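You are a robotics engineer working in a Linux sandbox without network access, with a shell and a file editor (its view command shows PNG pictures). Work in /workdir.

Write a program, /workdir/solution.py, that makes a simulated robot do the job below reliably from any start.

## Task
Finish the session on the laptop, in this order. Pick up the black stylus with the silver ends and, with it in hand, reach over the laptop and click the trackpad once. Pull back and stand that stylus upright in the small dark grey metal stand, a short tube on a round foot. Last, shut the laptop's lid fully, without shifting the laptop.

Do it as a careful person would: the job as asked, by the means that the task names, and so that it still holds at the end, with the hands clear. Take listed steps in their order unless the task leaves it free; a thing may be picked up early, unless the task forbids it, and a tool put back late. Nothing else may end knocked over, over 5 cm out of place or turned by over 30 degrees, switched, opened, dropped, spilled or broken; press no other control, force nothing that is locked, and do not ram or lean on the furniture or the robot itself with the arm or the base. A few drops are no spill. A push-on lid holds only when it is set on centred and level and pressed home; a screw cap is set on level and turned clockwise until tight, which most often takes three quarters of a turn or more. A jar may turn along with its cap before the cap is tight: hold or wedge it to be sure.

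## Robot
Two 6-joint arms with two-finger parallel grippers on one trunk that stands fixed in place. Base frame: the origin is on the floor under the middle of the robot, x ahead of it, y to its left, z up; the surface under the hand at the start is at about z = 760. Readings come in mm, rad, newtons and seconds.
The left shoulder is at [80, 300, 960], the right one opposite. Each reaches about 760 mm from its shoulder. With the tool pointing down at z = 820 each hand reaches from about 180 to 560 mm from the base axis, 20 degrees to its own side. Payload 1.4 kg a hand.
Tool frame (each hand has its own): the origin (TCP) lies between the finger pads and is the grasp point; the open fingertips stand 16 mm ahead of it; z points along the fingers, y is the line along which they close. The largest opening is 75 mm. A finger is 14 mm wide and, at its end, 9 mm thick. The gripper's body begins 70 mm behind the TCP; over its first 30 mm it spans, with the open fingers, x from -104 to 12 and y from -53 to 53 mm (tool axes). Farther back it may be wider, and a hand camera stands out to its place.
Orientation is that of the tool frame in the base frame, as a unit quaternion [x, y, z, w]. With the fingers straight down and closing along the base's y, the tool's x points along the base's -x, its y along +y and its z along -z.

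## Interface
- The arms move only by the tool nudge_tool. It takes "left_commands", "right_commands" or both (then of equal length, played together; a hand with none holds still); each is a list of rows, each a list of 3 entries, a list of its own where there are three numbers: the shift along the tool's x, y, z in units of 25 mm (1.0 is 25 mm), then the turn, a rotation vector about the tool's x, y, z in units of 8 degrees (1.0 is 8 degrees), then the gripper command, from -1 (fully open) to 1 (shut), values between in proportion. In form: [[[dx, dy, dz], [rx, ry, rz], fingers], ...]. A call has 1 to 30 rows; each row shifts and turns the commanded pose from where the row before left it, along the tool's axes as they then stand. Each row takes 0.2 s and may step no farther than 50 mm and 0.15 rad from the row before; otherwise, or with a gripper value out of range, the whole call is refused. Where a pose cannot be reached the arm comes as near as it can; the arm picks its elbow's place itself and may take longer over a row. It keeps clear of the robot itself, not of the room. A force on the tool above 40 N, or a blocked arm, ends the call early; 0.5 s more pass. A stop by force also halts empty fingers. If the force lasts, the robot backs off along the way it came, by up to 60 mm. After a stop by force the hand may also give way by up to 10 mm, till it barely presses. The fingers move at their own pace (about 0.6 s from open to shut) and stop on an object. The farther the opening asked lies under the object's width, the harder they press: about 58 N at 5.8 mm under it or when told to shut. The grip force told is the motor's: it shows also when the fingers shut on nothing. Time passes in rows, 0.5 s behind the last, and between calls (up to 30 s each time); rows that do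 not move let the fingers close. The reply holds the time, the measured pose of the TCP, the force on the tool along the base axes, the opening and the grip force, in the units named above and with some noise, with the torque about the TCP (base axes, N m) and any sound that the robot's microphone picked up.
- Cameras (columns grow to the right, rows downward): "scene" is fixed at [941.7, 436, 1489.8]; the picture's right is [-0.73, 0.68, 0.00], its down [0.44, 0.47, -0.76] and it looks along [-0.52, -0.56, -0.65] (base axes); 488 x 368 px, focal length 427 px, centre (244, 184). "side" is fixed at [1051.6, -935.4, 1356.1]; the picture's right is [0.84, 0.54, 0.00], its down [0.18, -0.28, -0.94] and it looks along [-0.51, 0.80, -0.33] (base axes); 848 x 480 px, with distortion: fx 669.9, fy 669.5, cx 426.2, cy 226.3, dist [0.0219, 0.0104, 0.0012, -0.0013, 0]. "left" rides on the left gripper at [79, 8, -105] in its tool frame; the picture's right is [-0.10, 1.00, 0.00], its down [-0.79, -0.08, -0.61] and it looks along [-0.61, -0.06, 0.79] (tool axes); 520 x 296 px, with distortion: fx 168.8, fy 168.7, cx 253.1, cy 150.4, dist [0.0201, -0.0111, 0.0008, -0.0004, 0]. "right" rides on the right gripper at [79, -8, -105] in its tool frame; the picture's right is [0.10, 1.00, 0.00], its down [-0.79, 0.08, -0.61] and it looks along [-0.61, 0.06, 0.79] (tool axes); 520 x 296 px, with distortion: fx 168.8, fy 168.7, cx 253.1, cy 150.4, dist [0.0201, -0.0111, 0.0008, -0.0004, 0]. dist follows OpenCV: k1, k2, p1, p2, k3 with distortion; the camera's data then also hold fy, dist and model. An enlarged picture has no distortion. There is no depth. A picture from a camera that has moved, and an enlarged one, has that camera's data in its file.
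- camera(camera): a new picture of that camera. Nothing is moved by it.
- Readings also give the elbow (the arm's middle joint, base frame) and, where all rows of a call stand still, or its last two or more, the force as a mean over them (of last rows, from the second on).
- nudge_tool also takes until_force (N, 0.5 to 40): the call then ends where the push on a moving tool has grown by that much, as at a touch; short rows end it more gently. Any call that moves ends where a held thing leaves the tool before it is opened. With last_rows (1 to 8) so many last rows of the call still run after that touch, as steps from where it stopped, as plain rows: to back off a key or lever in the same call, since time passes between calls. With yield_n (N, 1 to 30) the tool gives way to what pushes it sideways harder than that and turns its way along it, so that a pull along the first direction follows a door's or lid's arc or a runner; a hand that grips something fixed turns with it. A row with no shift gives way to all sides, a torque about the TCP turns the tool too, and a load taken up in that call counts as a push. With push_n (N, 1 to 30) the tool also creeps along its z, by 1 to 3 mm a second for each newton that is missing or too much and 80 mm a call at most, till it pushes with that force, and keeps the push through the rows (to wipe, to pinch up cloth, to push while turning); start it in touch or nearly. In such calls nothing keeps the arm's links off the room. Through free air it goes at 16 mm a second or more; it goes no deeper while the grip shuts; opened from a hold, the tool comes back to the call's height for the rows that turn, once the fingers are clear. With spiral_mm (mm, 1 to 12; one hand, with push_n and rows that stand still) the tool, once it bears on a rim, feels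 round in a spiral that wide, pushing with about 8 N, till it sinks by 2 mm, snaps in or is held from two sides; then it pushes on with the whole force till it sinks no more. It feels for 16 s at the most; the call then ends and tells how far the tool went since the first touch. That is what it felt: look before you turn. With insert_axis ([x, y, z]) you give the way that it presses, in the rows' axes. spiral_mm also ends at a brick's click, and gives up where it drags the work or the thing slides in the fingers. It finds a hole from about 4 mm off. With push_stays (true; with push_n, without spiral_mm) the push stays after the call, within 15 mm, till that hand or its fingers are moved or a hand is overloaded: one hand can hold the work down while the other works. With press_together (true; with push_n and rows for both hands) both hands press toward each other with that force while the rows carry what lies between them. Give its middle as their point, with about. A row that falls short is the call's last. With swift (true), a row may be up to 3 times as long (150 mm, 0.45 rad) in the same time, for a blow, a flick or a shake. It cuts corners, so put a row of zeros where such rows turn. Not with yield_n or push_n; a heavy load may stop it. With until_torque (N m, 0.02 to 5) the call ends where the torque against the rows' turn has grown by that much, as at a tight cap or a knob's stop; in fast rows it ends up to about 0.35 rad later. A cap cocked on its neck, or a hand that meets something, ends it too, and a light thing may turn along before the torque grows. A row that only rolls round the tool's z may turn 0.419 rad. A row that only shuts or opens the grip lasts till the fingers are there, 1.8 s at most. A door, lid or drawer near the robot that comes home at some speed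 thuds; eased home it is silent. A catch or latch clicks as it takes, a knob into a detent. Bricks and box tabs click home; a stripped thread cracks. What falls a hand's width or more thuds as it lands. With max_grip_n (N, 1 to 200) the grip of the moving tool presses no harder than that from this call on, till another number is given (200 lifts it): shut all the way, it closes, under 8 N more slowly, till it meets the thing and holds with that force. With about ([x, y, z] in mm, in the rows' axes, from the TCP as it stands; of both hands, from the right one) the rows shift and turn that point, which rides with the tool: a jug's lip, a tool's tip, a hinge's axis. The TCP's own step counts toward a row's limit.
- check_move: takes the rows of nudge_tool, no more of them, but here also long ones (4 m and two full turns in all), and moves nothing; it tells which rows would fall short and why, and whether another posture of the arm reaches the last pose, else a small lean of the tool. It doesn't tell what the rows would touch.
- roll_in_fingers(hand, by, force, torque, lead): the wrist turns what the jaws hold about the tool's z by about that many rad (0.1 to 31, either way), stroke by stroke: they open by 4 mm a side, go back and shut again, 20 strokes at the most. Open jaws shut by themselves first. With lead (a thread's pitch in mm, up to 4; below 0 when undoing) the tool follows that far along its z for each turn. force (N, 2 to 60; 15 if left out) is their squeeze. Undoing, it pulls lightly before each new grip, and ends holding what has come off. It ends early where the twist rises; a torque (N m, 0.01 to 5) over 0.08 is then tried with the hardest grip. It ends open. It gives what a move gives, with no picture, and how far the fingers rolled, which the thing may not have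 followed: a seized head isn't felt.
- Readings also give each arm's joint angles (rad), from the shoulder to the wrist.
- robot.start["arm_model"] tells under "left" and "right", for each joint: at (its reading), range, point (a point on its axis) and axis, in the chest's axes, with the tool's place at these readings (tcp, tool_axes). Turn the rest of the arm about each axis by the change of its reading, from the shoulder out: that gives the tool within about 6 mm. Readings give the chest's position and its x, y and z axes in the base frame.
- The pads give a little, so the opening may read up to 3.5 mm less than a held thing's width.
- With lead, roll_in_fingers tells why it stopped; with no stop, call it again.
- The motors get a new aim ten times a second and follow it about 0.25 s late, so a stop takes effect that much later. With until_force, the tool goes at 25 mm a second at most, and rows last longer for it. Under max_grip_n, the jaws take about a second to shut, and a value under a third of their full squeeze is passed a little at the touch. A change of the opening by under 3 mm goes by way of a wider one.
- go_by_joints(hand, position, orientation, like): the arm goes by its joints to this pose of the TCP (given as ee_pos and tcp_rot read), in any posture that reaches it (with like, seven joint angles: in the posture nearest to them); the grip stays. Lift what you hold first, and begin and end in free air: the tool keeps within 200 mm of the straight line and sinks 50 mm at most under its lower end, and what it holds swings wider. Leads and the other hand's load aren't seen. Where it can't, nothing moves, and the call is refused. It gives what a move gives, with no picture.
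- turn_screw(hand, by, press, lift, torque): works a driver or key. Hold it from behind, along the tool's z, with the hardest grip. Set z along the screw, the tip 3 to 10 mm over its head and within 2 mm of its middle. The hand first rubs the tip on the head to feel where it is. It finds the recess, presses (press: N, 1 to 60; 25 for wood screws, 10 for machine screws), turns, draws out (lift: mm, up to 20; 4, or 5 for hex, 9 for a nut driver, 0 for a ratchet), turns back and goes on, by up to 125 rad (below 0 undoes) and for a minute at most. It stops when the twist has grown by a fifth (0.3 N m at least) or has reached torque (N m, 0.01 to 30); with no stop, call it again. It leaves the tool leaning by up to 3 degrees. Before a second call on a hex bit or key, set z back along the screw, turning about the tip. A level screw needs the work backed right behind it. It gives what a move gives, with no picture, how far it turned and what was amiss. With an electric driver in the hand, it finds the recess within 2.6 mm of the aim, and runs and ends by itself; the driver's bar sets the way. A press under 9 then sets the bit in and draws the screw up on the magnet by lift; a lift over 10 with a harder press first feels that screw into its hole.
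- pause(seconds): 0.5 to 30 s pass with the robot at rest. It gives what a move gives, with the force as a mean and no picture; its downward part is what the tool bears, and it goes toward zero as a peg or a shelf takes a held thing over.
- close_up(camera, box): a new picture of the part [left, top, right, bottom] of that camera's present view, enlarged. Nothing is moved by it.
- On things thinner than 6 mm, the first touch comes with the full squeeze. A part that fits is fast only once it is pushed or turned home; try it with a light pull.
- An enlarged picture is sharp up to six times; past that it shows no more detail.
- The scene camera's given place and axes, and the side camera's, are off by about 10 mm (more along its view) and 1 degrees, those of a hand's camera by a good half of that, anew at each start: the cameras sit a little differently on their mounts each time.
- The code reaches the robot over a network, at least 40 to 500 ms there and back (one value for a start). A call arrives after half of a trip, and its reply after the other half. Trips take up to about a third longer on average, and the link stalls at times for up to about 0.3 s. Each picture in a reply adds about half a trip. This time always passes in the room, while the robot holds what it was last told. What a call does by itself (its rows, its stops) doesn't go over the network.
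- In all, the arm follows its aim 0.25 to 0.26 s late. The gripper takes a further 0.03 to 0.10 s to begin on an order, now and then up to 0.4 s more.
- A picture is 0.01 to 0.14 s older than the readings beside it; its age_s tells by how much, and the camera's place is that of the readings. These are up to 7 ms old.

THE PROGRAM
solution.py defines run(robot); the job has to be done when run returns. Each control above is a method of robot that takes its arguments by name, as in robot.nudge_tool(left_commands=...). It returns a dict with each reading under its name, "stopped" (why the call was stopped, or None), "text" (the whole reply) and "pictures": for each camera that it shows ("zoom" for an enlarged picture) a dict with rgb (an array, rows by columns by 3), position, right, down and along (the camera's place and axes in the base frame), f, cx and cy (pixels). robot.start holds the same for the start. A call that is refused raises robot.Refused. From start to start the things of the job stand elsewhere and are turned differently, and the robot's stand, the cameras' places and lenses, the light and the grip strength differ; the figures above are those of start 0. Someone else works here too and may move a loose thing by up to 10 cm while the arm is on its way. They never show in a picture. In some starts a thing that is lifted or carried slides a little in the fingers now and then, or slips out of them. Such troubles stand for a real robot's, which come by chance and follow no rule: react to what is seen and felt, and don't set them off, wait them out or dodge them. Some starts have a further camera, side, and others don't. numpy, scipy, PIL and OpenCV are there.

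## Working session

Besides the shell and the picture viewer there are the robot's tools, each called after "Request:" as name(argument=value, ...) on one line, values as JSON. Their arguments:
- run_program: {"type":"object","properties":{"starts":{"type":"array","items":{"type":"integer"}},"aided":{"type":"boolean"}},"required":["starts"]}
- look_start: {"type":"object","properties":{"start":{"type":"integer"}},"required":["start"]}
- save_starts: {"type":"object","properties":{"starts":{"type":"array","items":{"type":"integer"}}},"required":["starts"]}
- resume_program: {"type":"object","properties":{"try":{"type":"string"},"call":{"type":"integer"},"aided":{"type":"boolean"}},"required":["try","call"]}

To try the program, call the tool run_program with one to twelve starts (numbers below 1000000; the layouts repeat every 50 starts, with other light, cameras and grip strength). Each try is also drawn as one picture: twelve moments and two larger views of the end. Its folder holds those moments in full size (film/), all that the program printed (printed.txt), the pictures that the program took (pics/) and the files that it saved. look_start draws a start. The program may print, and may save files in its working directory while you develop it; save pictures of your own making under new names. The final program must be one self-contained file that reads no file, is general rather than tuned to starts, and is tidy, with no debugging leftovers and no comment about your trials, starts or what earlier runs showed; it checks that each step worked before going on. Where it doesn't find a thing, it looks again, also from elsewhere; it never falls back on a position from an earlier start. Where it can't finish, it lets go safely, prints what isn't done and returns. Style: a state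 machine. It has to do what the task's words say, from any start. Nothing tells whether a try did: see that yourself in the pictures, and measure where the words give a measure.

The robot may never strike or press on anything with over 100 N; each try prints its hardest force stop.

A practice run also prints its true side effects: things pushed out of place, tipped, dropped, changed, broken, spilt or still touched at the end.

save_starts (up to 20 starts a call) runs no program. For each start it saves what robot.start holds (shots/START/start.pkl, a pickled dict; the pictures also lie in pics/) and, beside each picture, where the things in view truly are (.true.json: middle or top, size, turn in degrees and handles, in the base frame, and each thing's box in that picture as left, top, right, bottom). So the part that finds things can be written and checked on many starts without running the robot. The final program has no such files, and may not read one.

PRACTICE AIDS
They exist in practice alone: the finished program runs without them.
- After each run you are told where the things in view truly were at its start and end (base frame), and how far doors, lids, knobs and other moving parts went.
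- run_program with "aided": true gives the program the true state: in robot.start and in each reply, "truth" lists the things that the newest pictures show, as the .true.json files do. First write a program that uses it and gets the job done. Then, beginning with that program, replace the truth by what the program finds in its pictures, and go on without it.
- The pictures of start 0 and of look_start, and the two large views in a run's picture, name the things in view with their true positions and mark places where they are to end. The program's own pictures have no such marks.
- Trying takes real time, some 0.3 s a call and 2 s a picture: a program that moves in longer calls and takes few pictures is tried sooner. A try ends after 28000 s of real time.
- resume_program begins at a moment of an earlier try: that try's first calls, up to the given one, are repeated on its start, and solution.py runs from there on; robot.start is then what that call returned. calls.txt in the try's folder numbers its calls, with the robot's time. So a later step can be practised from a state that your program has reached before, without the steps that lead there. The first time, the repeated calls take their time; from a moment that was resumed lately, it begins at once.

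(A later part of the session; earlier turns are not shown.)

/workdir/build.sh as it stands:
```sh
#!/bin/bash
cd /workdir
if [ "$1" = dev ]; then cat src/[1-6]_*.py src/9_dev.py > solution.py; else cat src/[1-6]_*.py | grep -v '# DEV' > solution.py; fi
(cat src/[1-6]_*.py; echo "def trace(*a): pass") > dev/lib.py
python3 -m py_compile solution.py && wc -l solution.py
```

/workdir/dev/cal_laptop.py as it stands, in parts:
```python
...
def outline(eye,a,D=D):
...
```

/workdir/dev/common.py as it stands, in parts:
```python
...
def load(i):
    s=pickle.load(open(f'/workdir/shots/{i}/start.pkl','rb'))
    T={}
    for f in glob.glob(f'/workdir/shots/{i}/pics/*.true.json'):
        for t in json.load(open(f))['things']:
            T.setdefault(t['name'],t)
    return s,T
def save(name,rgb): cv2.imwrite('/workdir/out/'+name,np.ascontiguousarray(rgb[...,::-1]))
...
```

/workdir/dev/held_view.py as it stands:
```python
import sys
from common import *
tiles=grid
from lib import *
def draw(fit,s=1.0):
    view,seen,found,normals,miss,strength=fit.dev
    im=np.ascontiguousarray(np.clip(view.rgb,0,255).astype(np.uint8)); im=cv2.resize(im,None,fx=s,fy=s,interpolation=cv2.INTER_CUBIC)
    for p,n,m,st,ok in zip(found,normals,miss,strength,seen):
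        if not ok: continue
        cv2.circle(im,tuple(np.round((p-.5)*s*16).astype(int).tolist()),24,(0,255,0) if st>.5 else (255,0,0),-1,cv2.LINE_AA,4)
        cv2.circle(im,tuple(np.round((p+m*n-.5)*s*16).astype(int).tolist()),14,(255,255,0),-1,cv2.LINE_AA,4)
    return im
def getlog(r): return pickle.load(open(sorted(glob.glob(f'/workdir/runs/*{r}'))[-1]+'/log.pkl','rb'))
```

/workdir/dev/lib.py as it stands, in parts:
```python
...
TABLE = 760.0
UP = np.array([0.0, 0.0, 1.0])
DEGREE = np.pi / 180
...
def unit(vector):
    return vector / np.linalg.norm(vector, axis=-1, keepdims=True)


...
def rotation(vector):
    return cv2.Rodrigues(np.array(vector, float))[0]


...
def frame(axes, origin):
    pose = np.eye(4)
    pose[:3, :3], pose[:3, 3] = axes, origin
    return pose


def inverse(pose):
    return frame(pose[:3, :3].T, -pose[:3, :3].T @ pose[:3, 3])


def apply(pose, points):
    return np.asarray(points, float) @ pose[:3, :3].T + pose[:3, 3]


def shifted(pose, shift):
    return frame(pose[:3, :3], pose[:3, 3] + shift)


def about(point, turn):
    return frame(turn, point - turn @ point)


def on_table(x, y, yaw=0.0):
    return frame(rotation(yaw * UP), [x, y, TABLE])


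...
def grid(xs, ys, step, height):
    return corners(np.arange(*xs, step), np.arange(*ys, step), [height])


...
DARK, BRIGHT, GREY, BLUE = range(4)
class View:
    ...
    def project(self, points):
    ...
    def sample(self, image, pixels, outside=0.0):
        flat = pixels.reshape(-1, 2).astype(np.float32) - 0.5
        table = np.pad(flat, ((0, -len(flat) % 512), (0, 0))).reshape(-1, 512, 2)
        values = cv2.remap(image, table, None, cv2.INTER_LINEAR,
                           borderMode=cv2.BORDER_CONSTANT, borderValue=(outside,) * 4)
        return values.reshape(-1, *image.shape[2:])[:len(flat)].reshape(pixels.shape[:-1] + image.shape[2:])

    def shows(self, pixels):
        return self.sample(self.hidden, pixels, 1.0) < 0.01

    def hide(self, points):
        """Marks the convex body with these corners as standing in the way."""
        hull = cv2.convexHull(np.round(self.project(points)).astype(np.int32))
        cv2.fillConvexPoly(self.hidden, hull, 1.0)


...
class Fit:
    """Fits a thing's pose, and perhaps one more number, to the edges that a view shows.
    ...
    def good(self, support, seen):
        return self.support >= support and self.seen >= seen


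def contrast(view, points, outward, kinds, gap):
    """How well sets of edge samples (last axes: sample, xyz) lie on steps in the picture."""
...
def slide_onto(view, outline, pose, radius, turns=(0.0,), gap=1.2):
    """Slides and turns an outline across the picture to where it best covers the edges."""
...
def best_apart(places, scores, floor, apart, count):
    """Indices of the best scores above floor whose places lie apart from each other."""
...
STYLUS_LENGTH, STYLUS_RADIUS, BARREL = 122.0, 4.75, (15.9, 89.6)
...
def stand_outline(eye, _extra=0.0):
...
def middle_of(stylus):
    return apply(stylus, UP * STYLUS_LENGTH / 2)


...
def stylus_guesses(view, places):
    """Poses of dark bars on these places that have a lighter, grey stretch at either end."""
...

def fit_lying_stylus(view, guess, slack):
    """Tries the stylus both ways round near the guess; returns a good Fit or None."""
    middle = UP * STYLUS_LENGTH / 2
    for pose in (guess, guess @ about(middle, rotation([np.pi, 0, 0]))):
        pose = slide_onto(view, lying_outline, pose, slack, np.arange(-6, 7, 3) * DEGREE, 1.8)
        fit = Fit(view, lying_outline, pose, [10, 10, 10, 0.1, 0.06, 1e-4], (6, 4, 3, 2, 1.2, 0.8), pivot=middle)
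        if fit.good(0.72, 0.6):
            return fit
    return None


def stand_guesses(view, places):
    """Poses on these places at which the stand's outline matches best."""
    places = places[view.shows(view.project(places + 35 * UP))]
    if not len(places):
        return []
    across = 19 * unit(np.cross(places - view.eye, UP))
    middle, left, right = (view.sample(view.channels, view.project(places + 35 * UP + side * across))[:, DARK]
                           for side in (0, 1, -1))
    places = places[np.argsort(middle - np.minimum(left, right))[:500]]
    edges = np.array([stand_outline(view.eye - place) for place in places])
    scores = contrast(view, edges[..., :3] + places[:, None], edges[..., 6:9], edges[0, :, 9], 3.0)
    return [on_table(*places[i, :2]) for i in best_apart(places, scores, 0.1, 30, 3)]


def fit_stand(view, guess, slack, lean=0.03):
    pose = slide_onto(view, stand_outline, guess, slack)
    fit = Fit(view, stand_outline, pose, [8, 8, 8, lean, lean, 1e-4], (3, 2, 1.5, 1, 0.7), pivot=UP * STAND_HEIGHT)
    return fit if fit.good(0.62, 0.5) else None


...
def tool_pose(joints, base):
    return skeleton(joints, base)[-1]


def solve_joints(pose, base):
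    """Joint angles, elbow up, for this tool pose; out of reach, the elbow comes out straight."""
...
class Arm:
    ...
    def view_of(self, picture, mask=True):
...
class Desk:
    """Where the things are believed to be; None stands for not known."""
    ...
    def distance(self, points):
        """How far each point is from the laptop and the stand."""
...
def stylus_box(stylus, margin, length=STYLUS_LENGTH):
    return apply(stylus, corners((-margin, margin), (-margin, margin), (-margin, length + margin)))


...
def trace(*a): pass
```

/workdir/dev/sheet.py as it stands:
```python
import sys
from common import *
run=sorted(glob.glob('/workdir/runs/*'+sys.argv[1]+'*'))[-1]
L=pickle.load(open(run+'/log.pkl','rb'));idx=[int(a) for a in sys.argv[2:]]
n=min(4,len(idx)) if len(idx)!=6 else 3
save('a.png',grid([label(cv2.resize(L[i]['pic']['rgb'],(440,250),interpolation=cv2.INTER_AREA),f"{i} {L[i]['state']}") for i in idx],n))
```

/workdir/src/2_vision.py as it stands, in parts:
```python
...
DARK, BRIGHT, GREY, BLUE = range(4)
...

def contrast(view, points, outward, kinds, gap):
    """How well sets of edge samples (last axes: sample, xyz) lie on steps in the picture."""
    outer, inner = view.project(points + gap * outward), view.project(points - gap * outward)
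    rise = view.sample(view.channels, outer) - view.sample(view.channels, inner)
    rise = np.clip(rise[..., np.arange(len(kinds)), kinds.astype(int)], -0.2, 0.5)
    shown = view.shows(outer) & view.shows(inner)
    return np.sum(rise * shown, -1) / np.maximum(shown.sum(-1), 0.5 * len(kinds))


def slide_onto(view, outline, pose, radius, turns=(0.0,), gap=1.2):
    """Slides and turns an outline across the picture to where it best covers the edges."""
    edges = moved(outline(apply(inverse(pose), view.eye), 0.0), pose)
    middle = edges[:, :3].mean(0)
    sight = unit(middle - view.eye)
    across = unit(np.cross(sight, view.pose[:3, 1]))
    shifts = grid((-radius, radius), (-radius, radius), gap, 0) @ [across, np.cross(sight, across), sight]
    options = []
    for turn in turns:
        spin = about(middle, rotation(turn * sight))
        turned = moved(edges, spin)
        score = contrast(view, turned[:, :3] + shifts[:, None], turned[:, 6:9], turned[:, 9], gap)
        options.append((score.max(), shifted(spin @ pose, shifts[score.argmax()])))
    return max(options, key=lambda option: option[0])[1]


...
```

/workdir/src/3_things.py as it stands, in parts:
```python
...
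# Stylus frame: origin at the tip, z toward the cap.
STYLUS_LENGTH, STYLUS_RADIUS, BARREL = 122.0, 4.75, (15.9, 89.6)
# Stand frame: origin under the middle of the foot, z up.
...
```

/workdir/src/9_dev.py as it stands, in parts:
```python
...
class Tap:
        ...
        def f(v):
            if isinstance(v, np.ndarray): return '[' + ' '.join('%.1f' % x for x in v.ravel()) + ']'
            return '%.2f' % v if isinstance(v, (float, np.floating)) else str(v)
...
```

```bash
cd /workdir; sed -n 1,32p runs/012_start30/trace.txt | cut -c1-150; for s in 16 3 27; do echo; grep -E "==|cross|miss|lag| lid |TEXT|press" runs/012_start$s/trace.txt | cut -c1-110 | sed 's/ axis.*//; s/ F \[.*\] true/ true/'; done | head -120
```

```text
0 p-1 == prepare t=0
1 p0 mount 0.92 1.00 [84.4 -5.4 -105.2]
3 p1 mount 1.00 1.00 [83.8 6.4 -103.4]
5 p1 == locate_laptop t=8
8 p3 laptop err [4.4 6.5 -5.3] rot [2.5 -1.6 -0.8] 0.98 0.97 95.92
8 p3 laptop err [-7.7 -11.1 0.0] rot [0.0 0.0 -0.8] [-0.0 0.0 0.0 0.8 -2.1 -1.8]
11 p5 laptop err [-10.8 -10.3 -1.7] rot [0.1 0.2 -0.9] 0.97 0.77 95.99
11 p5 laptop err [-9.5 -11.9 0.0] rot [0.0 0.0 -1.0] [-0.0 -0.0 0.0 0.8 -2.2 -1.7]
11 p5 == search t=13
14 p7 stand None None
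15 p8 stand None None
16 p9 stand None None
17 p10 stylus [405.2 148.0 760.6] err [-0.8 -9.0 -4.4] yaw -0.94 tilt 0.44 0.79
20 p12 stand None None
21 p13 stand None None
22 p14 stand None None
25 p16 stand None None
26 p17 stand None None
27 p18 stand None None
30 p20 stand err [-7.2 -8.6 2.2] rot [0.0 0.8 0.0] 0.94
30 p20 == pick_up t=30
33 p21 stylus None None
33 p21 == recover t=36
34 p21 == search t=38
37 p23 stylus [404.5 149.0 762.5] err [-1.5 -8.0 -2.5] yaw -0.52 tilt 0.63 0.82
37 p23 == pick_up t=41
40 p24 stylus None None
40 p24 == recover t=46
41 p24 == search t=49
44 p26 stylus [404.9 149.8 761.9] err [-1.1 -7.2 -3.1] yaw -0.62 tilt 0.73 0.81
44 p26 == pick_up t=51
47 p27 stylus None None

0 p-1 == prepare t=0
5 p1 == locate_laptop t=7
11 p5 == search t=11
41 p29 == pick_up t=34
55 p31 == lay_down t=56
65 p31 == pick_up t=77
80 p34 == click t=98
85 p36 press 0.00 tip [446.7 -105.9 774.1] true [439.2 -99.0 770.0] F [0.2 0.0 2.2] pad -0.00 dq [0.2 0.1 0.1 
86 p36    TEXT None heard: click
87 p36 press 4.50 tip [444.9 -106.4 770.7] true [437.4 -100.0 768.0] F [0.5 -0.2 5.3] pad 0.60 dq [0.4 1.4 0.7
89 p36 == stow t=122
96 p40 miss [2.5 4.4 11.8] true [-0.7 7.3 23.0]
100 p42 miss [-0.5 -0.3 0.1] true [-3.8 3.1 11.0]
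101 p43 cross scene depth err 4.19 cos -0.89 0.69 0.78
102 p44 cross side depth err 3.88 cos -1.00 0.71 0.65
103 p44 lag [0.7 -1.3 1.6] true [-2.9 1.9 -4.0]
104 p44 lag [1.4 -1.2 1.4] true [-1.9 1.9 -12.0]
105 p44 lag [1.2 -1.7 1.6] true [-1.9 1.9 -35.0]
108 p45 == check_standing t=148
112 p46 == locate_lid t=157
118 p50 == shut_lid t=161
122 p50 lid at [666.2 -164.2 982.5] true 95.70 [610.0, -100.0, 769.0]
123 p50 lid 67.30 [6.8 -4.6 3.2] at [554.3 -172.4 962.8] true 68.70 [610.0, -100.0, 769.0]
124 p50 lid [-5.2 -3.3 -2.9] at [500.6 -171.3 928.6] true 49.10 [610.0, -100.0, 769.0]
125 p50 lid [-4.0 0.1 0.4] at [469.6 -168.0 894.6] true 34.70 [610.0, -100.0, 769.0]
126 p50 lid [-3.0 0.2 0.6] at [450.4 -168.1 851.1] true 19.80 [610.0, -100.0, 769.0]
127 p50 lid [-0.2 1.0 5.7] at [446.3 -167.4 821.3] true 10.10 [610.0, -100.0, 769.0]
128 p50    TEXT None heard: click
128 p50 lid 0 [-1.0 0.0 -2.3] at [445.1 -168.3 790.1] true -0.00 [610.0, -100.0, 769.0]
130 p50 == check_lid t=194

0 p-1 == prepare t=0
5 p1 == locate_laptop t=8
11 p5 == search t=14
31 p21 == pick_up t=35
43 p23 == lay_down t=59
52 p23 == pick_up t=77
66 p26 == click t=98
72 p28 press 0.00 tip [475.5 -113.4 775.1] true [489.5 -99.6 769.1] F [0.4 0.7 2.7] pad -0.00 dq [0.1 -0.1 -0.
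73 p28    TEXT None heard: click
74 p28 press 4.50 tip [473.8 -113.4 772.3] true [489.6 -99.5 768.1] F [-1.1 0.8 3.7] pad 0.60 dq [0.2 1.5 0.9 
76 p28 == stow t=130
84 p32 miss [2.2 2.3 11.5] true [-0.1 4.7 22.1]
89 p34 miss [1.3 0.1 0.4] true [-2.1 3.2 11.1]
90 p35 cross scene depth err 3.06 cos -0.98 0.49 0.83
91 p36 cross side depth err 2.58 cos 0.98 0.84 0.74
92 p36 lag [-0.2 -2.0 -0.8] true [-3.1 1.1 -4.9]
93 p36 lag [0.1 -1.5 0.2] true [-3.1 1.1 -11.9]
94 p36 lag [-1.4 -1.6 -1.2] true [-3.1 1.1 -36.9]
97 p37 == check_standing t=170
101 p38 == locate_lid t=179
107 p42 == shut_lid t=184
111 p42 lid at [702.3 -164.4 997.6] true 95.90 [660.0, -100.0, 769.0]
112 p42 lid 63.24 [6.7 -2.1 7.3] at [575.5 -169.3 961.8] true 64.70 [660.0, -100.0, 769.0]
113 p42 lid [-2.5 -3.0 -1.4] at [529.0 -169.8 921.4] true 45.80 [660.0, -100.0, 769.0]
114 p42 lid [-2.9 0.4 -1.9] at [499.2 -166.5 881.7] true 30.20 [660.0, -100.0, 769.0]
115 p42 lid [-3.3 -0.7 -1.3] at [484.8 -167.5 849.0] true 18.80 [660.0, -100.0, 769.0]
116 p42 lid [2.3 1.3 11.1] at [483.6 -165.5 826.8] true 12.00 [660.0, -100.0, 769.0]
117 p42    TEXT None heard: click
117 p42 lid 0 [-1.6 1.1 -2.7] at [479.4 -165.8 789.7] true -0.00 [660.0, -100.0, 769.0]
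119 p42 == check_lid t=222

0 p-1 == prepare t=0
5 p1 == locate_laptop t=6
11 p5 == search t=11
19 p11 == pick_up t=15
33 p13 == lay_down t=41
42 p13 == pick_up t=58
57 p16 == click t=82
63 p18 press 0.00 tip [484.3 -152.2 772.4] true [488.9 -149.2 769.0] F [0.4 1.3 2.2] pad -0.00 dq [0.0 -0.1 0.
64 p18    TEXT None heard: click
65 p18 press 4.50 tip [482.3 -152.9 769.3] true [487.7 -150.3 768.0] F [-1.7 2.9 5.8] pad 0.60 dq [0.1 1.6 1.2
67 p18 == stow t=110
75 p22 miss [0.7 3.6 11.3] true [-2.9 7.0 22.0]
80 p24 miss [0.3 -0.4 -0.2] true [-3.0 2.7 10.0]
81 p25 cross scene depth err 3.84 cos 0.75 0.80 0.98
82 p26 cross side depth err 3.65 cos -0.78 0.87 0.98
83 p26 lag [0.4 -1.0 0.2] true [-3.1 1.4 -5.0]
84 p26 lag [1.2 -1.1 0.7] true [-2.1 1.4 -12.0]
85 p26 lag [1.3 -1.4 1.4] true [-2.1 1.4 -35.0]
88 p27 == check_standing t=144
92 p28 == locate_lid t=152
100 p33 == shut_lid t=158
104 p33 lid at [709.3 -196.0 985.0] true 95.60 [660.0, -150.0, 769.0]
105 p33 lid 63.87 [2.3 -5.8 2.7] at [578.1 -209.5 957.8] true 63.70 [660.0, -150.0, 769.0]
106 p33 lid [-4.1 -4.4 -6.2] at [533.0 -209.3 917.7] true 44.60 [660.0, -150.0, 769.0]
107 p33 lid [-2.4 0.7 0.3] at [504.8 -205.2 884.7] true 31.10 [660.0, -150.0, 769.0]
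108 p33 lid [-2.6 0.4 -0.7] at [490.3 -206.1 850.3] true 19.10 [660.0, -150.0, 769.0]
109 p33 lid [0.6 0.2 9.2] at [486.6 -206.6 825.1] true 11.10 [660.0, -150.0, 769.0]
110 p33    TEXT None heard: click
110 p33 lid 0 [-0.6 0.6 -1.6] at [484.9 -206.1 790.8] true -0.00 [660.0, -150.0, 769.0]
112 p33 == check_lid t=192
```

```bash
cd /workdir/dev; python3 sheet.py 012_start30 6 7 8 10 11 20 21 24
```

```text
(no output)
```

View /workdir/out/a.png

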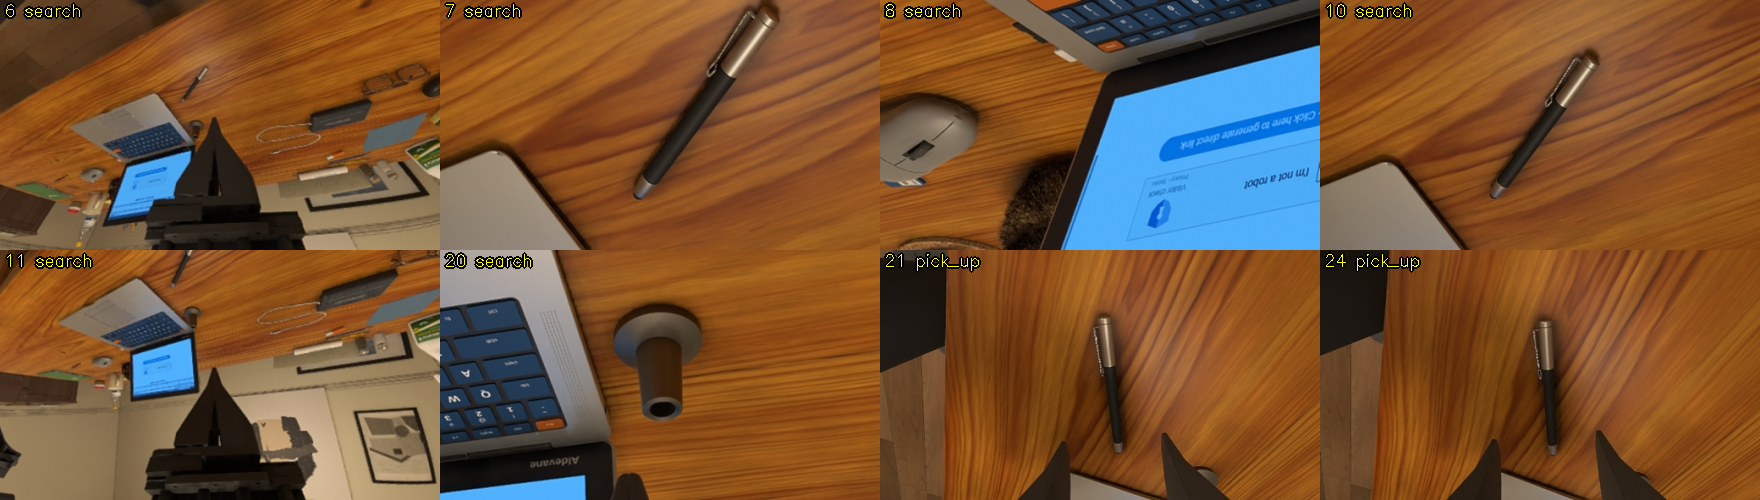

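```bash
cd /workdir/dev; cat >> held_view.py <<'E'
def viewof(l,mask=True):
    class A(Arm):
        def __init__(s): s.mount=l['mount'];s.opening=l['open']
        pose=l['T']
    v=A().view_of(l['pic'],mask)
    if l['held'] is not None and mask: v.hide(stylus_box(l['T']@l['held'],STYLUS_RADIUS+1.5))
    return v
def deskof(l):
    d=Desk();vars(d).update(l['desk']);return d
def tru(l):
    t=l['truth'];sd=t.get('stylus stand',{});return t.get('stylus'),np.array([*sd.get('top',sd.get('centre',[0,0]))[:2],760.])
E
cat > /tmp/a.py <<'E'
import sys;sys.path.insert(0,'/workdir/dev')
from held_view import *
np.set_printoptions(precision=2,suppress=True,linewidth=200)
L=getlog('012_start30');ims=[]
for i in (21,24):
    l=L[i];view=viewof(l);guess=l['desk']['stylus'];middle=UP*61
    for pose in (guess, guess @ about(middle, rotation([np.pi, 0, 0]))):
        pose = slide_onto(view, lying_outline, pose, 22, np.arange(-6, 7, 3) * DEGREE, 1.8)
        fit = Fit(view, lying_outline, pose, [10, 10, 10, 0.1, 0.06, 1e-4], (6, 4, 3, 2, 1.2, 0.8), pivot=middle)
        print(fit.support,fit.seen,middle_of(fit.pose));ims.append(draw(fit,1.6)[80:420,300:560])
save('a.png',tiles(ims,4))
for r,ii in (('012_start30',(6,11,15)),('012_start16',None),('012_start3',None)):
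    L=getlog(r)
    for i,l in enumerate(L):
        if l['state']=='search' and l['pic']['f']<200:
            d=deskof(l);d.stand=None;places=grid((200,830),(-300,600),2.5,TABLE);places=places[d.distance(places)>5];view=viewof(l);t=tru(L[-1])[1]
            places = places[view.shows(view.project(places + 35 * UP))]
            across = 19 * unit(np.cross(places - view.eye, UP))
            middle, left, right = (view.sample(view.channels, view.project(places + 35 * UP + side * across))[:, DARK] for side in (0, 1, -1))
            order=np.argsort(middle - np.minimum(left, right));near=np.linalg.norm(places[order]-t,axis=1)<22
            pl=places[order][near]
            if not len(pl): print(r,i,'hidden');continue
            edges = np.array([stand_outline(view.eye - place) for place in pl])
            scores = contrast(view, edges[..., :3] + pl[:, None], edges[..., 6:9], edges[0, :, 9], 3.0)
            print(r,i,'rank of first',np.argmax(near),'best score',scores.max().round(2),'its rank',np.flatnonzero(near)[scores.argmax()],pl[scores.argmax()]-t,'px',view.project(t+35*UP))
E
python3 /tmp/a.py
```

```text
0.7123475294846755 1.0 [403.31 148.52 761.55]
0.4879073803241436 1.0 [401.22 151.96 760.88]
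0.7039076585036058 1.0 [405.04 146.17 761.14]
0.44215082021859975 1.0 [402.68 150.18 761.79]
012_start30 6 rank of first 437 best score 0.05 its rank 576 [-18.5  -6.    0. ] px [235.84 158.65]
012_start30 11 rank of first 367 best score 0.25 its rank 1338 [-6.  -8.5  0. ] px [232.06  86.42]
012_start30 15 rank of first 796 best score 0.19 its rank 1019 [-6.  -8.5  0. ] px [178.23 123.36]
012_start30 19 rank of first 57 best score 0.26 its rank 168 [-6.  -8.5  0. ] px [263.3  122.18]
012_start30 22 rank of first 4 best score 0.23 its rank 1032 [-6.  -8.5  0. ] px [236.3  154.69]
012_start30 25 rank of first 112 best score 0.23 its rank 1890 [-6.  -8.5  0. ] px [237.   154.36]
012_start30 28 rank of first 65 best score 0.23 its rank 2199 [-6.  -8.5  0. ] px [237.49 154.38]
012_start30 31 rank of first 12 best score 0.24 its rank 1502 [-6.  -8.5  0. ] px [237.17 153.07]
012_start30 34 rank of first 4 best score 0.23 its rank 1369 [-6.  -8.5  0. ] px [236.37 153.51]
012_start30 37 rank of first 41 best score 0.23 its rank 1188 [-3.5 -8.5  0. ] px [236.98 153.29]
012_start30 40 rank of first 115 best score 0.21 its rank 2320 [-6.  -8.5  0. ] px [236.6  154.12]
012_start16 6 hidden
012_start16 11 rank of first 513 best score 0.26 its rank 547 [ 9.5 -1.   0. ] px [247.93  95.36]
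012_start16 16 rank of first 779 best score 0.27 its rank 879 [ 9.5 -1.   0. ] px [196.53 134.38]
012_start16 20 rank of first 130 best score 0.13 its rank 188 [-5.5  1.5  0. ] px [269.28 133.18]
012_start16 24 rank of first 506 best score 0.28 its rank 678 [4.5 1.5 0. ] px [173.92 187.32]
012_start16 28 rank of first 355 best score 0.3 its rank 355 [ 9.5 -1.   0. ] px [326.52 143.94]
012_start3 6 hidden
012_start3 11 rank of first 319 best score 0.17 its rank 326 [-3.  -6.5  0. ] px [294.57 107.03]
012_start3 16 hidden
012_start3 20 rank of first 52 best score 0.17 its rank 57 [-15.5  -9.    0. ] px [303.52 151.12]
```

View /workdir/out/a.png

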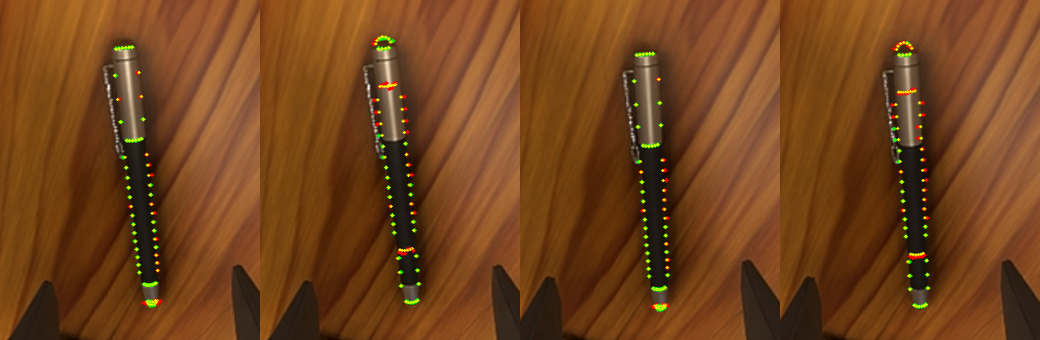

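```bash
cd /workdir; python3 - <<'E'
s=open('src/3_things.py').read()
a=s.index('def fit_lying_stylus');b=s.index('def fit_stand')
s=s[:a]+'''def fit_lying_stylus(view, guess, slack):
    """Tries the stylus both ways round near the guess; returns the better Fit if it is good, else None."""
    middle, turns = UP * STYLUS_LENGTH / 2, np.arange(-6, 7, 3) * DEGREE
    fits = [Fit(view, lying_outline, slide_onto(view, lying_outline, pose, slack, turns, 1.8),
                [10, 10, 10, 0.1, 0.06, 1e-4], (6, 4, 3, 2, 1.2, 0.8), pivot=middle)
            for pose in (guess, guess @ about(middle, rotation([np.pi, 0, 0])))]
    fit = max(fits, key=lambda fit: fit.support)
    trace(None, "ways", *[f.support for f in fits], fit.seen)  # DEV
    return fit if fit.good(0.6, 0.6) else None


def stand_guesses(view, places):
    """Poses on these places at which the stand's outline matches best."""
    places = places[view.shows(view.project(places + 35 * UP))]
    scores = np.zeros(len(places))
    # Places that lie near each other show the stand from about the same side.
    _, patches = np.unique(places // 60, axis=0, return_inverse=True)
    for patch in np.unique(patches):
        members = patches.ravel() == patch
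        edges = stand_outline(view.eye - places[members].mean(0))
        scores[members] = contrast(view, edges[:, :3] + places[members, None], edges[:, 6:9], edges[:, 9], 3.0)
    return [on_table(*places[i, :2]) for i in best_apart(places, scores, 0.12, 30, 3)]


'''+s[b:]
open('src/3_things.py','w').write(s)
E
./build.sh dev; cat > dev/search_test.py <<'E'
import sys,time
from held_view import *
import lib
np.set_printoptions(precision=2,suppress=True,linewidth=200)
B=lib.best_apart
def spy(places,scores,floor,apart,count):
    c=B(places,scores,floor,apart,count);spy.s=[(places[i],scores[i]) for i in B(places,scores,0,apart,5)];return c
lib.best_apart=spy
for r in sorted(glob.glob('/workdir/runs/'+sys.argv[1])):
    L=pickle.load(open(r+'/log.pkl','rb'));n=0;st,t=tru(L[len(L)//2])
    for i,l in enumerate(L):
        if l['state']=='search' and l['pic']['f']<200 and n<4:
            n+=1;d=deskof(l);d.stand=None;places=grid((200,830),(-300,600),2.5,TABLE);places=places[d.distance(places)>5];view=viewof(l)
            t0=time.time();stand_guesses(view,places);a=' '.join(('*' if np.linalg.norm(p-t)<35 else '')+'%.2f'%s for p,s in spy.s);t1=time.time()
            spy.s=[];stylus_guesses(view,places);c=np.array(tru(L[i])[0]['centre']);b=' '.join(('*' if np.linalg.norm(p-c)<40 else '')+'%.2f'%s for p,s in spy.s)
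            print(r[-11:],i,'stand',a,'| stylus',b,'| %.1fs %.1fs'%(t1-t0,time.time()-t1))
E
cd dev; python3 search_test.py '01[02]*'
```

```text
1398 solution.py
/010_start0 7 stand 0.15 0.14 0.13 0.11 0.10 | stylus *0.83 *0.46 0.42 0.35 0.30 | 1.0s 0.7s
/010_start0 12 stand 0.20 *0.19 0.18 0.18 0.18 | stylus 0.53 0.52 0.47 *0.46 0.42 | 1.2s 0.5s
/010_start1 6 stand 0.12 0.10 0.10 0.09 0.09 | stylus *0.83 0.43 0.38 *0.33 0.28 | 1.2s 0.9s
/010_start1 8 stand *0.22 0.22 0.16 0.14 0.13 | stylus *0.80 0.51 0.49 0.47 0.46 | 1.3s 0.5s
010_start12 6 stand 0.13 0.11 0.10 0.09 0.09 | stylus *0.74 0.45 0.42 0.38 0.33 | 1.2s 0.6s
010_start12 9 stand *0.26 0.21 0.15 0.15 0.14 | stylus *0.58 0.47 0.46 0.45 0.43 | 1.4s 0.5s
012_start16 6 stand 0.12 0.11 0.11 0.10 0.10 | stylus *0.58 0.49 0.28 0.27 0.27 | 1.1s 0.5s
012_start16 11 stand *0.26 0.16 0.15 0.15 0.14 | stylus *0.85 *0.52 0.44 0.43 0.39 | 1.2s 0.4s
012_start16 16 stand *0.27 0.15 0.14 0.14 0.14 | stylus *0.84 *0.53 0.52 0.51 0.47 | 1.2s 0.5s
012_start16 20 stand 0.16 *0.13 0.13 0.13 0.12 | stylus *0.80 0.47 *0.44 0.28 0.28 | 1.2s 0.5s
012_start27 6 stand 0.16 0.11 0.11 0.10 0.10 | stylus 0.33 0.29 0.29 0.27 0.26 | 1.0s 0.5s
012_start27 9 stand *0.34 0.18 0.18 0.17 0.14 | stylus *0.78 0.46 0.46 *0.43 0.43 | 1.3s 0.5s
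/012_start3 6 stand 0.15 0.10 0.10 0.10 0.09 | stylus 0.48 0.36 0.32 0.28 0.28 | 1.1s 0.6s
/012_start3 11 stand *0.17 0.15 0.14 0.14 0.13 | stylus *0.73 0.47 0.44 0.43 0.41 | 1.2s 0.5s
/012_start3 16 stand 0.14 0.13 0.13 0.13 0.13 | stylus *0.60 0.50 0.50 0.45 0.41 | 1.2s 0.6s
/012_start3 20 stand *0.17 0.10 0.10 0.10 0.10 | stylus *0.74 0.45 0.35 0.34 0.29 | 1.3s 0.6s
012_start30 6 stand 0.13 0.11 0.11 0.10 0.10 | stylus *0.77 0.44 *0.43 0.35 0.31 | 1.1s 0.5s
012_start30 11 stand *0.25 0.16 0.15 0.15 0.14 | stylus *0.72 0.46 *0.42 0.42 0.39 | 1.2s 0.5s
012_start30 15 stand *0.19 0.13 0.13 0.13 0.12 | stylus *0.73 0.52 0.49 0.44 0.44 | 1.1s 0.5s
012_start30 19 stand *0.26 0.13 0.12 0.12 0.10 | stylus *0.82 *0.47 0.46 0.42 0.30 | 1.3s 0.4s
```

```bash
cd /workdir/dev; cat > /tmp/b.py <<'E'
import sys;sys.path.insert(0,'/workdir/dev')
from held_view import *
res={}
for r in sorted(glob.glob('/workdir/runs/01[02]*'))+['/workdir/runs/009_start2']:
    L=pickle.load(open(r+'/log.pkl','rb'));n=0;st,t=tru(L[len(L)//2])
    for i,l in enumerate(L):
        if l['state']=='search' and l['pic']['f']<200 and n<4:
            n+=1;d=deskof(l);d.stand=None;places=grid((200,830),(-300,600),2.5,TABLE);places=places[d.distance(places)>5];view=viewof(l)
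            if not view.shows(view.project(t[None]+[[0,0,50],[0,0,0],[0,0,25]])).all(): continue
            places = places[view.shows(view.project(places + 35 * UP))]
            _, patches = np.unique(places // 60, axis=0, return_inverse=True);patches=patches.ravel()
            for gap in (2.,3.,4.):
                R=np.zeros((len(places),62),np.float32);S=np.zeros((len(places),62),bool)
                for p in np.unique(patches):
                    m=patches==p;e=stand_outline(view.eye-places[m].mean(0))
                    if R.shape[1]!=len(e): R=np.zeros((len(places),len(e)),np.float32);S=np.zeros((len(places),len(e)),bool)
                    pts=e[:,:3]+places[m,None];o,n_=view.project(pts+gap*e[:,6:9]),view.project(pts-gap*e[:,6:9])
                    R[m]=(view.sample(view.channels,o)-view.sample(view.channels,n_))[...,np.arange(len(e)),e[:,9].astype(int)];S[m]=view.shows(o)&view.shows(n_)
                near=np.linalg.norm(places-t,axis=1)<35
                for lo,hi in ((-.2,.5),(-.2,.25),(-.3,.25),(-.15,.15),(-.3,.15),(-.1,.08)):
                  for fl in (.5,.8):
                    sc=(np.clip(R,lo,hi)*S).sum(1)/np.maximum(S.sum(1),fl*R.shape[1])
                    res.setdefault((gap,lo,hi,fl),[]).append((sc[near].max()/hi,sc[~near].max()/hi))
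for k,v in res.items():
    v=np.array(v);q=np.sort(v[:,0]/v[:,1]);print(k,len(v),'ratio',q[:4].round(2),np.median(q).round(2),'true min %.2f'%v[:,0].min(),'false max %.2f'%v[:,1].max())
E
python3 /tmp/b.py
```

```text
(2.0, -0.2, 0.5, 0.5) 12 ratio [0.91 1.   1.27 1.3 ] 1.47 true min 0.24 false max 0.32
(2.0, -0.2, 0.5, 0.8) 12 ratio [0.92 1.3  1.3  1.4 ] 1.55 true min 0.24 false max 0.29
(2.0, -0.2, 0.25, 0.5) 12 ratio [1.08 1.2  1.31 1.32] 1.58 true min 0.47 false max 0.53
(2.0, -0.2, 0.25, 0.8) 12 ratio [1.11 1.32 1.33 1.51] 1.65 true min 0.47 false max 0.46
(2.0, -0.3, 0.25, 0.5) 12 ratio [1.08 1.2  1.3  1.35] 1.58 true min 0.47 false max 0.53
(2.0, -0.3, 0.25, 0.8) 12 ratio [1.12 1.35 1.37 1.51] 1.66 true min 0.47 false max 0.45
(2.0, -0.15, 0.15, 0.5) 12 ratio [1.13 1.23 1.23 1.37] 1.43 true min 0.60 false max 0.66
(2.0, -0.15, 0.15, 0.8) 12 ratio [1.15 1.39 1.41 1.42] 1.6 true min 0.60 false max 0.56
(2.0, -0.3, 0.15, 0.5) 12 ratio [1.16 1.22 1.22 1.35] 1.46 true min 0.59 false max 0.66
(2.0, -0.3, 0.15, 0.8) 12 ratio [1.19 1.41 1.45 1.46] 1.66 true min 0.59 false max 0.55
(2.0, -0.1, 0.08, 0.5) 12 ratio [1.13 1.16 1.18 1.29] 1.39 true min 0.68 false max 0.73
(2.0, -0.1, 0.08, 0.8) 12 ratio [1.16 1.29 1.36 1.43] 1.54 true min 0.68 false max 0.63
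(3.0, -0.2, 0.5, 0.5) 12 ratio [0.97 1.03 1.16 1.19] 1.46 true min 0.34 false max 0.44
(3.0, -0.2, 0.5, 0.8) 12 ratio [0.97 1.16 1.3  1.43] 1.52 true min 0.34 false max 0.40
(3.0, -0.2, 0.25, 0.5) 12 ratio [1.08 1.17 1.22 1.31] 1.4 true min 0.58 false max 0.65
(3.0, -0.2, 0.25, 0.8) 12 ratio [1.1  1.31 1.34 1.36] 1.55 true min 0.58 false max 0.56
(3.0, -0.3, 0.25, 0.5) 12 ratio [1.09 1.15 1.21 1.38] 1.43 true min 0.57 false max 0.65
(3.0, -0.3, 0.25, 0.8) 12 ratio [1.11 1.38 1.39 1.4 ] 1.62 true min 0.57 false max 0.55
(3.0, -0.15, 0.15, 0.5) 12 ratio [1.12 1.16 1.19 1.31] 1.38 true min 0.67 false max 0.72
(3.0, -0.15, 0.15, 0.8) 12 ratio [1.16 1.34 1.36 1.42] 1.49 true min 0.67 false max 0.61
(3.0, -0.3, 0.15, 0.5) 12 ratio [1.12 1.15 1.16 1.29] 1.45 true min 0.66 false max 0.72
(3.0, -0.3, 0.15, 0.8) 12 ratio [1.21 1.37 1.41 1.51] 1.56 true min 0.66 false max 0.58
(3.0, -0.1, 0.08, 0.5) 12 ratio [1.05 1.13 1.19 1.27] 1.33 true min 0.71 false max 0.76
(3.0, -0.1, 0.08, 0.8) 12 ratio [1.14 1.3  1.31 1.34] 1.46 true min 0.71 false max 0.65
(4.0, -0.2, 0.5, 0.5) 12 ratio [0.95 1.05 1.05 1.14] 1.32 true min 0.41 false max 0.53
(4.0, -0.2, 0.5, 0.8) 12 ratio [0.95 1.05 1.26 1.28] 1.4 true min 0.41 false max 0.50
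(4.0, -0.2, 0.25, 0.5) 12 ratio [1.06 1.15 1.16 1.2 ] 1.31 true min 0.62 false max 0.70
(4.0, -0.2, 0.25, 0.8) 12 ratio [1.12 1.2  1.28 1.35] 1.45 true min 0.62 false max 0.61
(4.0, -0.3, 0.25, 0.5) 12 ratio [1.08 1.13 1.14 1.22] 1.35 true min 0.61 false max 0.70
(4.0, -0.3, 0.25, 0.8) 12 ratio [1.17 1.26 1.36 1.38] 1.49 true min 0.61 false max 0.58
(4.0, -0.15, 0.15, 0.5) 12 ratio [1.05 1.14 1.18 1.18] 1.33 true min 0.67 false max 0.74
(4.0, -0.15, 0.15, 0.8) 12 ratio [1.12 1.24 1.33 1.36] 1.46 true min 0.67 false max 0.66
(4.0, -0.3, 0.15, 0.5) 12 ratio [1.08 1.1  1.14 1.19] 1.33 true min 0.64 false max 0.74
(4.0, -0.3, 0.15, 0.8) 12 ratio [1.23 1.31 1.36 1.39] 1.52 true min 0.64 false max 0.58
(4.0, -0.1, 0.08, 0.5) 12 ratio [1.1  1.1  1.15 1.15] 1.28 true min 0.69 false max 0.78
(4.0, -0.1, 0.08, 0.8) 12 ratio [1.11 1.25 1.3  1.32] 1.41 true min 0.69 false max 0.69
```

```bash
cd /workdir; python3 - <<'E'
s=open('src/2_vision.py').read()
old=s[s.index('def contrast('):s.index('def slide_onto')]
new='''def contrast(view, points, outward, kinds, gap, cap=0.5, share=0.5):
    """How well sets of edge samples (last axes: sample, xyz) lie on steps in the picture, up to 1.

    A step counts up to cap, and a set loses if less than share of it is in view.
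    """
    outer, inner = view.project(points + gap * outward), view.project(points - gap * outward)
    rise = view.sample(view.channels, outer) - view.sample(view.channels, inner)
    rise = np.clip(rise[..., np.arange(len(kinds)), kinds.astype(int)], -0.25, cap) / cap
    shown = view.shows(outer) & view.shows(inner)
    return np.sum(rise * shown, -1) / np.maximum(shown.sum(-1), share * len(kinds))


'''
open('src/2_vision.py','w').write(s.replace(old,new))
s=open('src/3_things.py').read()
s=s.replace('''        scores[members] = contrast(view, edges[:, :3] + places[members, None], edges[:, 6:9], edges[:, 9], 3.0)
''','''        points = edges[:, :3] + places[members, None]
        scores[members] = contrast(view, points, edges[:, 6:9], edges[:, 9], gap=3.0, cap=0.15, share=0.8)
''').replace('best_apart(places, scores, 0.12, 30, 3)','best_apart(places, scores, 0.5, 30, 3)')
open('src/3_things.py','w').write(s)
E
./build.sh dev; cd dev; cat > depth_cal.py <<'E'
import sys,re
from held_view import *
np.set_printoptions(precision=2,suppress=True,linewidth=200)
def bled(outline):
    def f(eye,b):
        e=outline(eye,0.);k=e[:,9];e[:,:3]-=b*e[:,6:9]*np.where(k==DARK,1,np.where(k==BRIGHT,-1,0))[:,None];return e
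    return f
rows=[]
for r in sorted(sum((glob.glob('/workdir/runs/'+a) for a in sys.argv[1:]),[])):
    if not os.path.exists(r+'/log.pkl'): continue
    L=pickle.load(open(r+'/log.pkl','rb'));ev={}
    for line in open(r+'/trace.txt'):
        m=re.match(r'\d+ p(\d+) cross (\w+) depth err (\S+) cos (\S+) (\S+) (\S+)',line)
        if m:
            i=int(m[1])
            while L[i]['cam']!='left': i-=1
            ev.setdefault(i,[]).append(float(m[3]) if abs(float(m[4]))>.5 and float(m[5])>.45 and float(m[6])>.45 else np.nan)
    for i,errs in ev.items():
        l=L[i];h=l['held'];stand=L[i+1]['desk']['stand'];view=viewof(l);sight=unit(apply(stand,50*UP)-view.eye)
        f=Fit(view,bled(stand_outline),stand,[5,5,5,.02,.02,1e-4,.3],(1.5,1,.7,.5,.5),0.,50*UP)
        ds=(apply(f.pose,50*UP)-apply(stand,50*UP))@sight
        e=np.nanmean(errs);lean=np.arctan2(-h[2,2],-h[0,2])/DEGREE
        print(r[-11:],'err',np.array(errs),'tip',h[:3,3],'lean %.1f'%lean,'true tipz if stand right %.1f'%(h[2,3]-e),'| stand bleed %.2f shift %.1f -> tipz %.1f'%(f.extra,ds,h[2,3]-e+ds),'sup %.2f'%f.support)
E
python3 depth_cal.py '01[02]*'
```

```text
1402 solution.py
/010_start0 err [1.64 2.12] tip [58.41  0.77 39.61] lean 24.9 true tipz if stand right 37.7 | stand bleed -0.04 shift 0.6 -> tipz 38.3 sup 0.92
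/010_start0 err [2.75 2.88] tip [58.39  0.71 40.03] lean 24.4 true tipz if stand right 37.2 | stand bleed -0.05 shift 0.7 -> tipz 37.9 sup 0.94
/010_start1 err [-0.38  1.34] tip [58.11  1.17 39.91] lean 26.0 true tipz if stand right 39.4 | stand bleed -0.01 shift 0.2 -> tipz 39.6 sup 0.90
010_start12 err [0.84 1.9 ] tip [58.92  1.38 41.04] lean 26.5 true tipz if stand right 39.7 | stand bleed -0.03 shift 0.3 -> tipz 40.0 sup 0.89
012_start16 err [4.19 3.88] tip [57.43  1.38 41.1 ] lean 25.2 true tipz if stand right 37.1 | stand bleed -0.06 shift 0.9 -> tipz 37.9 sup 0.92
012_start27 err [3.84 3.65] tip [58.11  1.39 41.  ] lean 24.9 true tipz if stand right 37.3 | stand bleed -0.05 shift 0.6 -> tipz 37.9 sup 0.91
/012_start3 err [3.06 2.58] tip [61.22 -0.16 39.43] lean 22.6 true tipz if stand right 36.6 | stand bleed -0.02 shift 0.2 -> tipz 36.8 sup 0.95
```

```bash
cd /workdir/dev; cat > depth_cal.py <<'E'
import sys,re
from held_view import *
import lib
np.set_printoptions(precision=1,suppress=True,linewidth=200)
E=[]
for r in sorted(sum((glob.glob('/workdir/runs/'+a) for a in sys.argv[1:]),[])):
    if not os.path.exists(r+'/log.pkl'): continue
    L=pickle.load(open(r+'/log.pkl','rb'));ev={}
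    for line in open(r+'/trace.txt'):
        m=re.match(r'\d+ p(\d+) cross (\w+) depth err (\S+) cos (\S+) (\S+) (\S+)',line)
        if m:
            i=int(m[1])
            while L[i]['cam']!='left': i-=1
            ev.setdefault(i,[]).append(float(m[3]) if abs(float(m[4]))>.5 and float(m[5])>.45 and float(m[6])>.45 else np.nan)
    for i,errs in ev.items():
        if not np.isnan(errs).all(): E.append((r[-9:],L[i-1],L[i]['held'],L[i]['held'][2,3]-np.nanmean(errs)))
print([e[0] for e in E]);print('true',np.array([e[3] for e in E]));print('as run',np.array([e[2][2,3]-e[3] for e in E]))
def refit(l,h,leansd,pinch):
    view=viewof(l,False);p=-h[0,3]/h[0,2]*UP;sight=apply(h,p)-l['mount'][:3,3];g=shifted(h,sight*(pinch-apply(h,p)[2])/sight[2])
    f=Fit(view,held_outline,l['T']@g,[.3,3,6,.03,leansd,1e-4,.3],(3,2,1.2,.8,.5),.15,p);return inverse(l['T'])@f.pose,f
for ring in (15.9,15.6,15.4,15.2):
  for pinch in (14,13):
    lib.BARREL=(ring,89.6);R=[refit(l,h,.1,pinch) for _,l,h,t in E];e=np.array([r[0][2,3]-x[3] for r,x in zip(R,E)])
    print(ring,pinch,e,'mean %.1f sd %.2f'%(e.mean(),e.std()),'lean',np.array([np.arctan2(-r[0][2,2],-r[0][0,2])/DEGREE for r in R]),'rms %.2f'%np.mean([np.sqrt(np.mean(r[1].dev[4]**2)) for r in R]))
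E
python3 depth_cal.py '01[02]*'
```

```text
['10_start0', '10_start0', '10_start1', '0_start12', '2_start16', '2_start27', '12_start3']
true [37.7 37.2 39.4 39.7 37.1 37.3 36.6]
as run [1.9 2.8 0.5 1.4 4.  3.7 2.8]
15.9 14 [2.7 3.  2.3 2.9 4.  3.8 2.8] mean 3.1 sd 0.56 lean [23.9 24.  24.9 25.3 25.3 24.9 22.5] rms 0.14
15.9 13 [2.2 2.5 1.7 2.4 3.5 3.2 2.1] mean 2.5 sd 0.59 lean [24.5 24.6 25.5 25.9 25.9 25.5 23. ] rms 0.20
15.6 14 [1.1 1.5 0.8 1.4 2.5 2.3 1.3] mean 1.5 sd 0.58 lean [22.6 22.7 23.6 23.9 23.9 23.6 21.3] rms 0.12
15.6 13 [0.6 1.  0.3 0.9 2.  1.8 0.8] mean 1.1 sd 0.57 lean [23.2 23.3 24.3 24.6 24.6 24.3 21.8] rms 0.16
15.4 14 [ 0.   0.4 -0.3  0.3  1.5  1.3  0.3] mean 0.5 sd 0.59 lean [21.7 21.8 22.7 23.1 23.  22.8 20.4] rms 0.11
15.4 13 [-0.4 -0.1 -0.7 -0.2  1.   0.8 -0.2] mean 0.0 sd 0.58 lean [22.3 22.4 23.4 23.7 23.7 23.4 21. ] rms 0.14
15.2 14 [-1.1 -0.7 -1.4 -0.8  0.4  0.2 -0.9] mean -0.6 sd 0.61 lean [20.7 20.8 21.8 22.1 22.1 21.9 19.4] rms 0.10
15.2 13 [-1.5 -1.1 -1.8 -1.2 -0.  -0.3 -1.2] mean -1.0 sd 0.60 lean [21.4 21.5 22.5 22.8 22.8 22.5 20.1] rms 0.12
```

```bash
cd /workdir; sed -i 's/(15.9, 89.6)/(15.3, 89.6)/' src/3_things.py; ./build.sh dev; cd dev; cat > /tmp/c.py <<'E'
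import sys;sys.path.insert(0,'/workdir/dev')
from held_view import *
np.set_printoptions(precision=1,suppress=True,linewidth=200)
for r in ('16','3','27'):
    R=pickle.load(open(f'/workdir/runs/012_start{r}/reads.pkl','rb'));base=np.array([60.1,299.9,960]);st,_=load(int(r))
    pts=np.array(st['arm_model']['left']['point'])+st['chest position'];base=np.array([pts[0,0],pts[0,1],pts[1,2]])
    R=[x for x in R if x['state']=='stow' and x['held'] is not None and x['stylus']];h=R[-1]['held'];print(r)
    for x in R[2:]:
        P=frame(Rotation.from_quat(x['left_tcp_rot']).as_matrix(),x['left_ee_pos']);qi=solve_joints(P,base);qm=np.array(x['left_joint angles'])[[0,1,3,4,5,6]]-[0,0,0,0,np.pi/2,0]
        c=np.array(x['stylus'][0]['centre']);a,b=(middle_of(tool_pose(q+x['offsets'],base)@h)-c for q in (qi,qm))
        print('  ',x['n'],'pose-true',a,'joints-true',b,'dq',(qi-qm)/DEGREE*10)
E
python3 /tmp/c.py
```

```text
1402 solution.py
16
   94 pose-true [ 9.8 -3.6  1.7] joints-true [ 10.3 385.8   0.6] dq [-377.8   -0.    -0.3   -2.4   -0.9  -28.2]
   97 pose-true [ 9.1 -4.1  2.1] joints-true [ 10.9 390.7   2.3] dq [-382.9    0.4    0.2   -1.    -1.6  -31.4]
   98 pose-true [10.  -4.2  1.7] joints-true [ 11.8 392.5   1.3] dq [-385.9   -0.2   -0.9    1.2    0.2  -29.9]
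   103 pose-true [ 9.9 -3.8  2.3] joints-true [ 11.6 394.2   2.4] dq [-385.4    0.4   -0.3   -0.2   -2.2  -35.7]
   104 pose-true [ 9.4 -3.7  2.1] joints-true [ 10.8 394.1   1.3] dq [-385.7   -0.1   -1.     0.1    0.4  -36.1]
   105 pose-true [10.  -4.   2.3] joints-true [ 11.8 394.4   2.3] dq [-386.     0.3   -0.3   -0.4   -0.6  -37.6]
3
   81 pose-true [-10.5 -11.7   2.6] joints-true [-12.1 193.1   3. ] dq [-166.1   -0.6    0.8   -0.4    0.8  -90.1]
   82 pose-true [-10.9 -11.4   3.8] joints-true [-11.3 191.2   5.3] dq [-163.7    0.6    0.7   -0.8   -1.6  -88.4]
   85 pose-true [-11.3 -11.9   3.2] joints-true [-12.9 202.    4. ] dq [-173.5    0.1   -0.4    1.    -1.9  -91.7]
   86 pose-true [-10.6 -12.1   2.4] joints-true [-12.4 202.4   3.5] dq [-174.2    0.5    0.4   -1.2    0.6  -96.4]
   87 pose-true [-10.7 -11.8   2.9] joints-true [-12.4 202.8   3.5] dq [-174.3   -0.2    0.2    0.1    0.6  -92.2]
   92 pose-true [-11.6 -11.7   2.7] joints-true [-13.3 204.6   3.2] dq [-176.5    0.3    0.2   -1.4    1.6  -92.4]
   93 pose-true [-11.3 -11.1   2.7] joints-true [-13.1 203.2   2.4] dq [-174.2   -0.1   -0.3   -1.2   -1.1  -91.6]
   94 pose-true [-11.6 -11.3   3.2] joints-true [-13.4 204.4   3.2] dq [-175.7   -0.2    0.1   -1.1   -0.8  -91.9]
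27
   72 pose-true [-5.1  0.8  1.3] joints-true [ -4.7 167.    1. ] dq [-178.3   -0.4   -0.5    1.2    1.8    5.9]
   73 pose-true [-5.3  0.2  1.4] joints-true [ -4.3 161.7   1.6] dq [-173.7    0.1   -0.3    0.9   -0.2    5.7]
   76 pose-true [-5.4  0.7  0.9] joints-true [ -4.  171.1   0.7] dq [-182.1   -1.     1.3   -0.7    0.6  -12.3]
   77 pose-true [-5.5  0.4  1.4] joints-true [ -4.  165.4   1.9] dq [-176.7   -0.2    0.7    0.7    1.7   -8.9]
   78 pose-true [-5.3  0.1  1.7] joints-true [ -3.9 168.4   1.6] dq [-180.2   -0.4    0.5   -0.1   -0.3   -0.3]
   83 pose-true [-5.4  0.9  1.1] joints-true [ -4.  169.2   1. ] dq [-179.9   -0.5   -0.1    1.1    0.1   -6.1]
   84 pose-true [-5.7  0.8  0.6] joints-true [ -4.2 169.3   1. ] dq [-179.9    0.4    0.6   -0.8    0.1   -6. ]
   85 pose-true [-5.7  0.5  1.2] joints-true [ -4.1 169.4   1.3] dq [-180.4    0.     1.    -1.4    0.5   -6.2]
```

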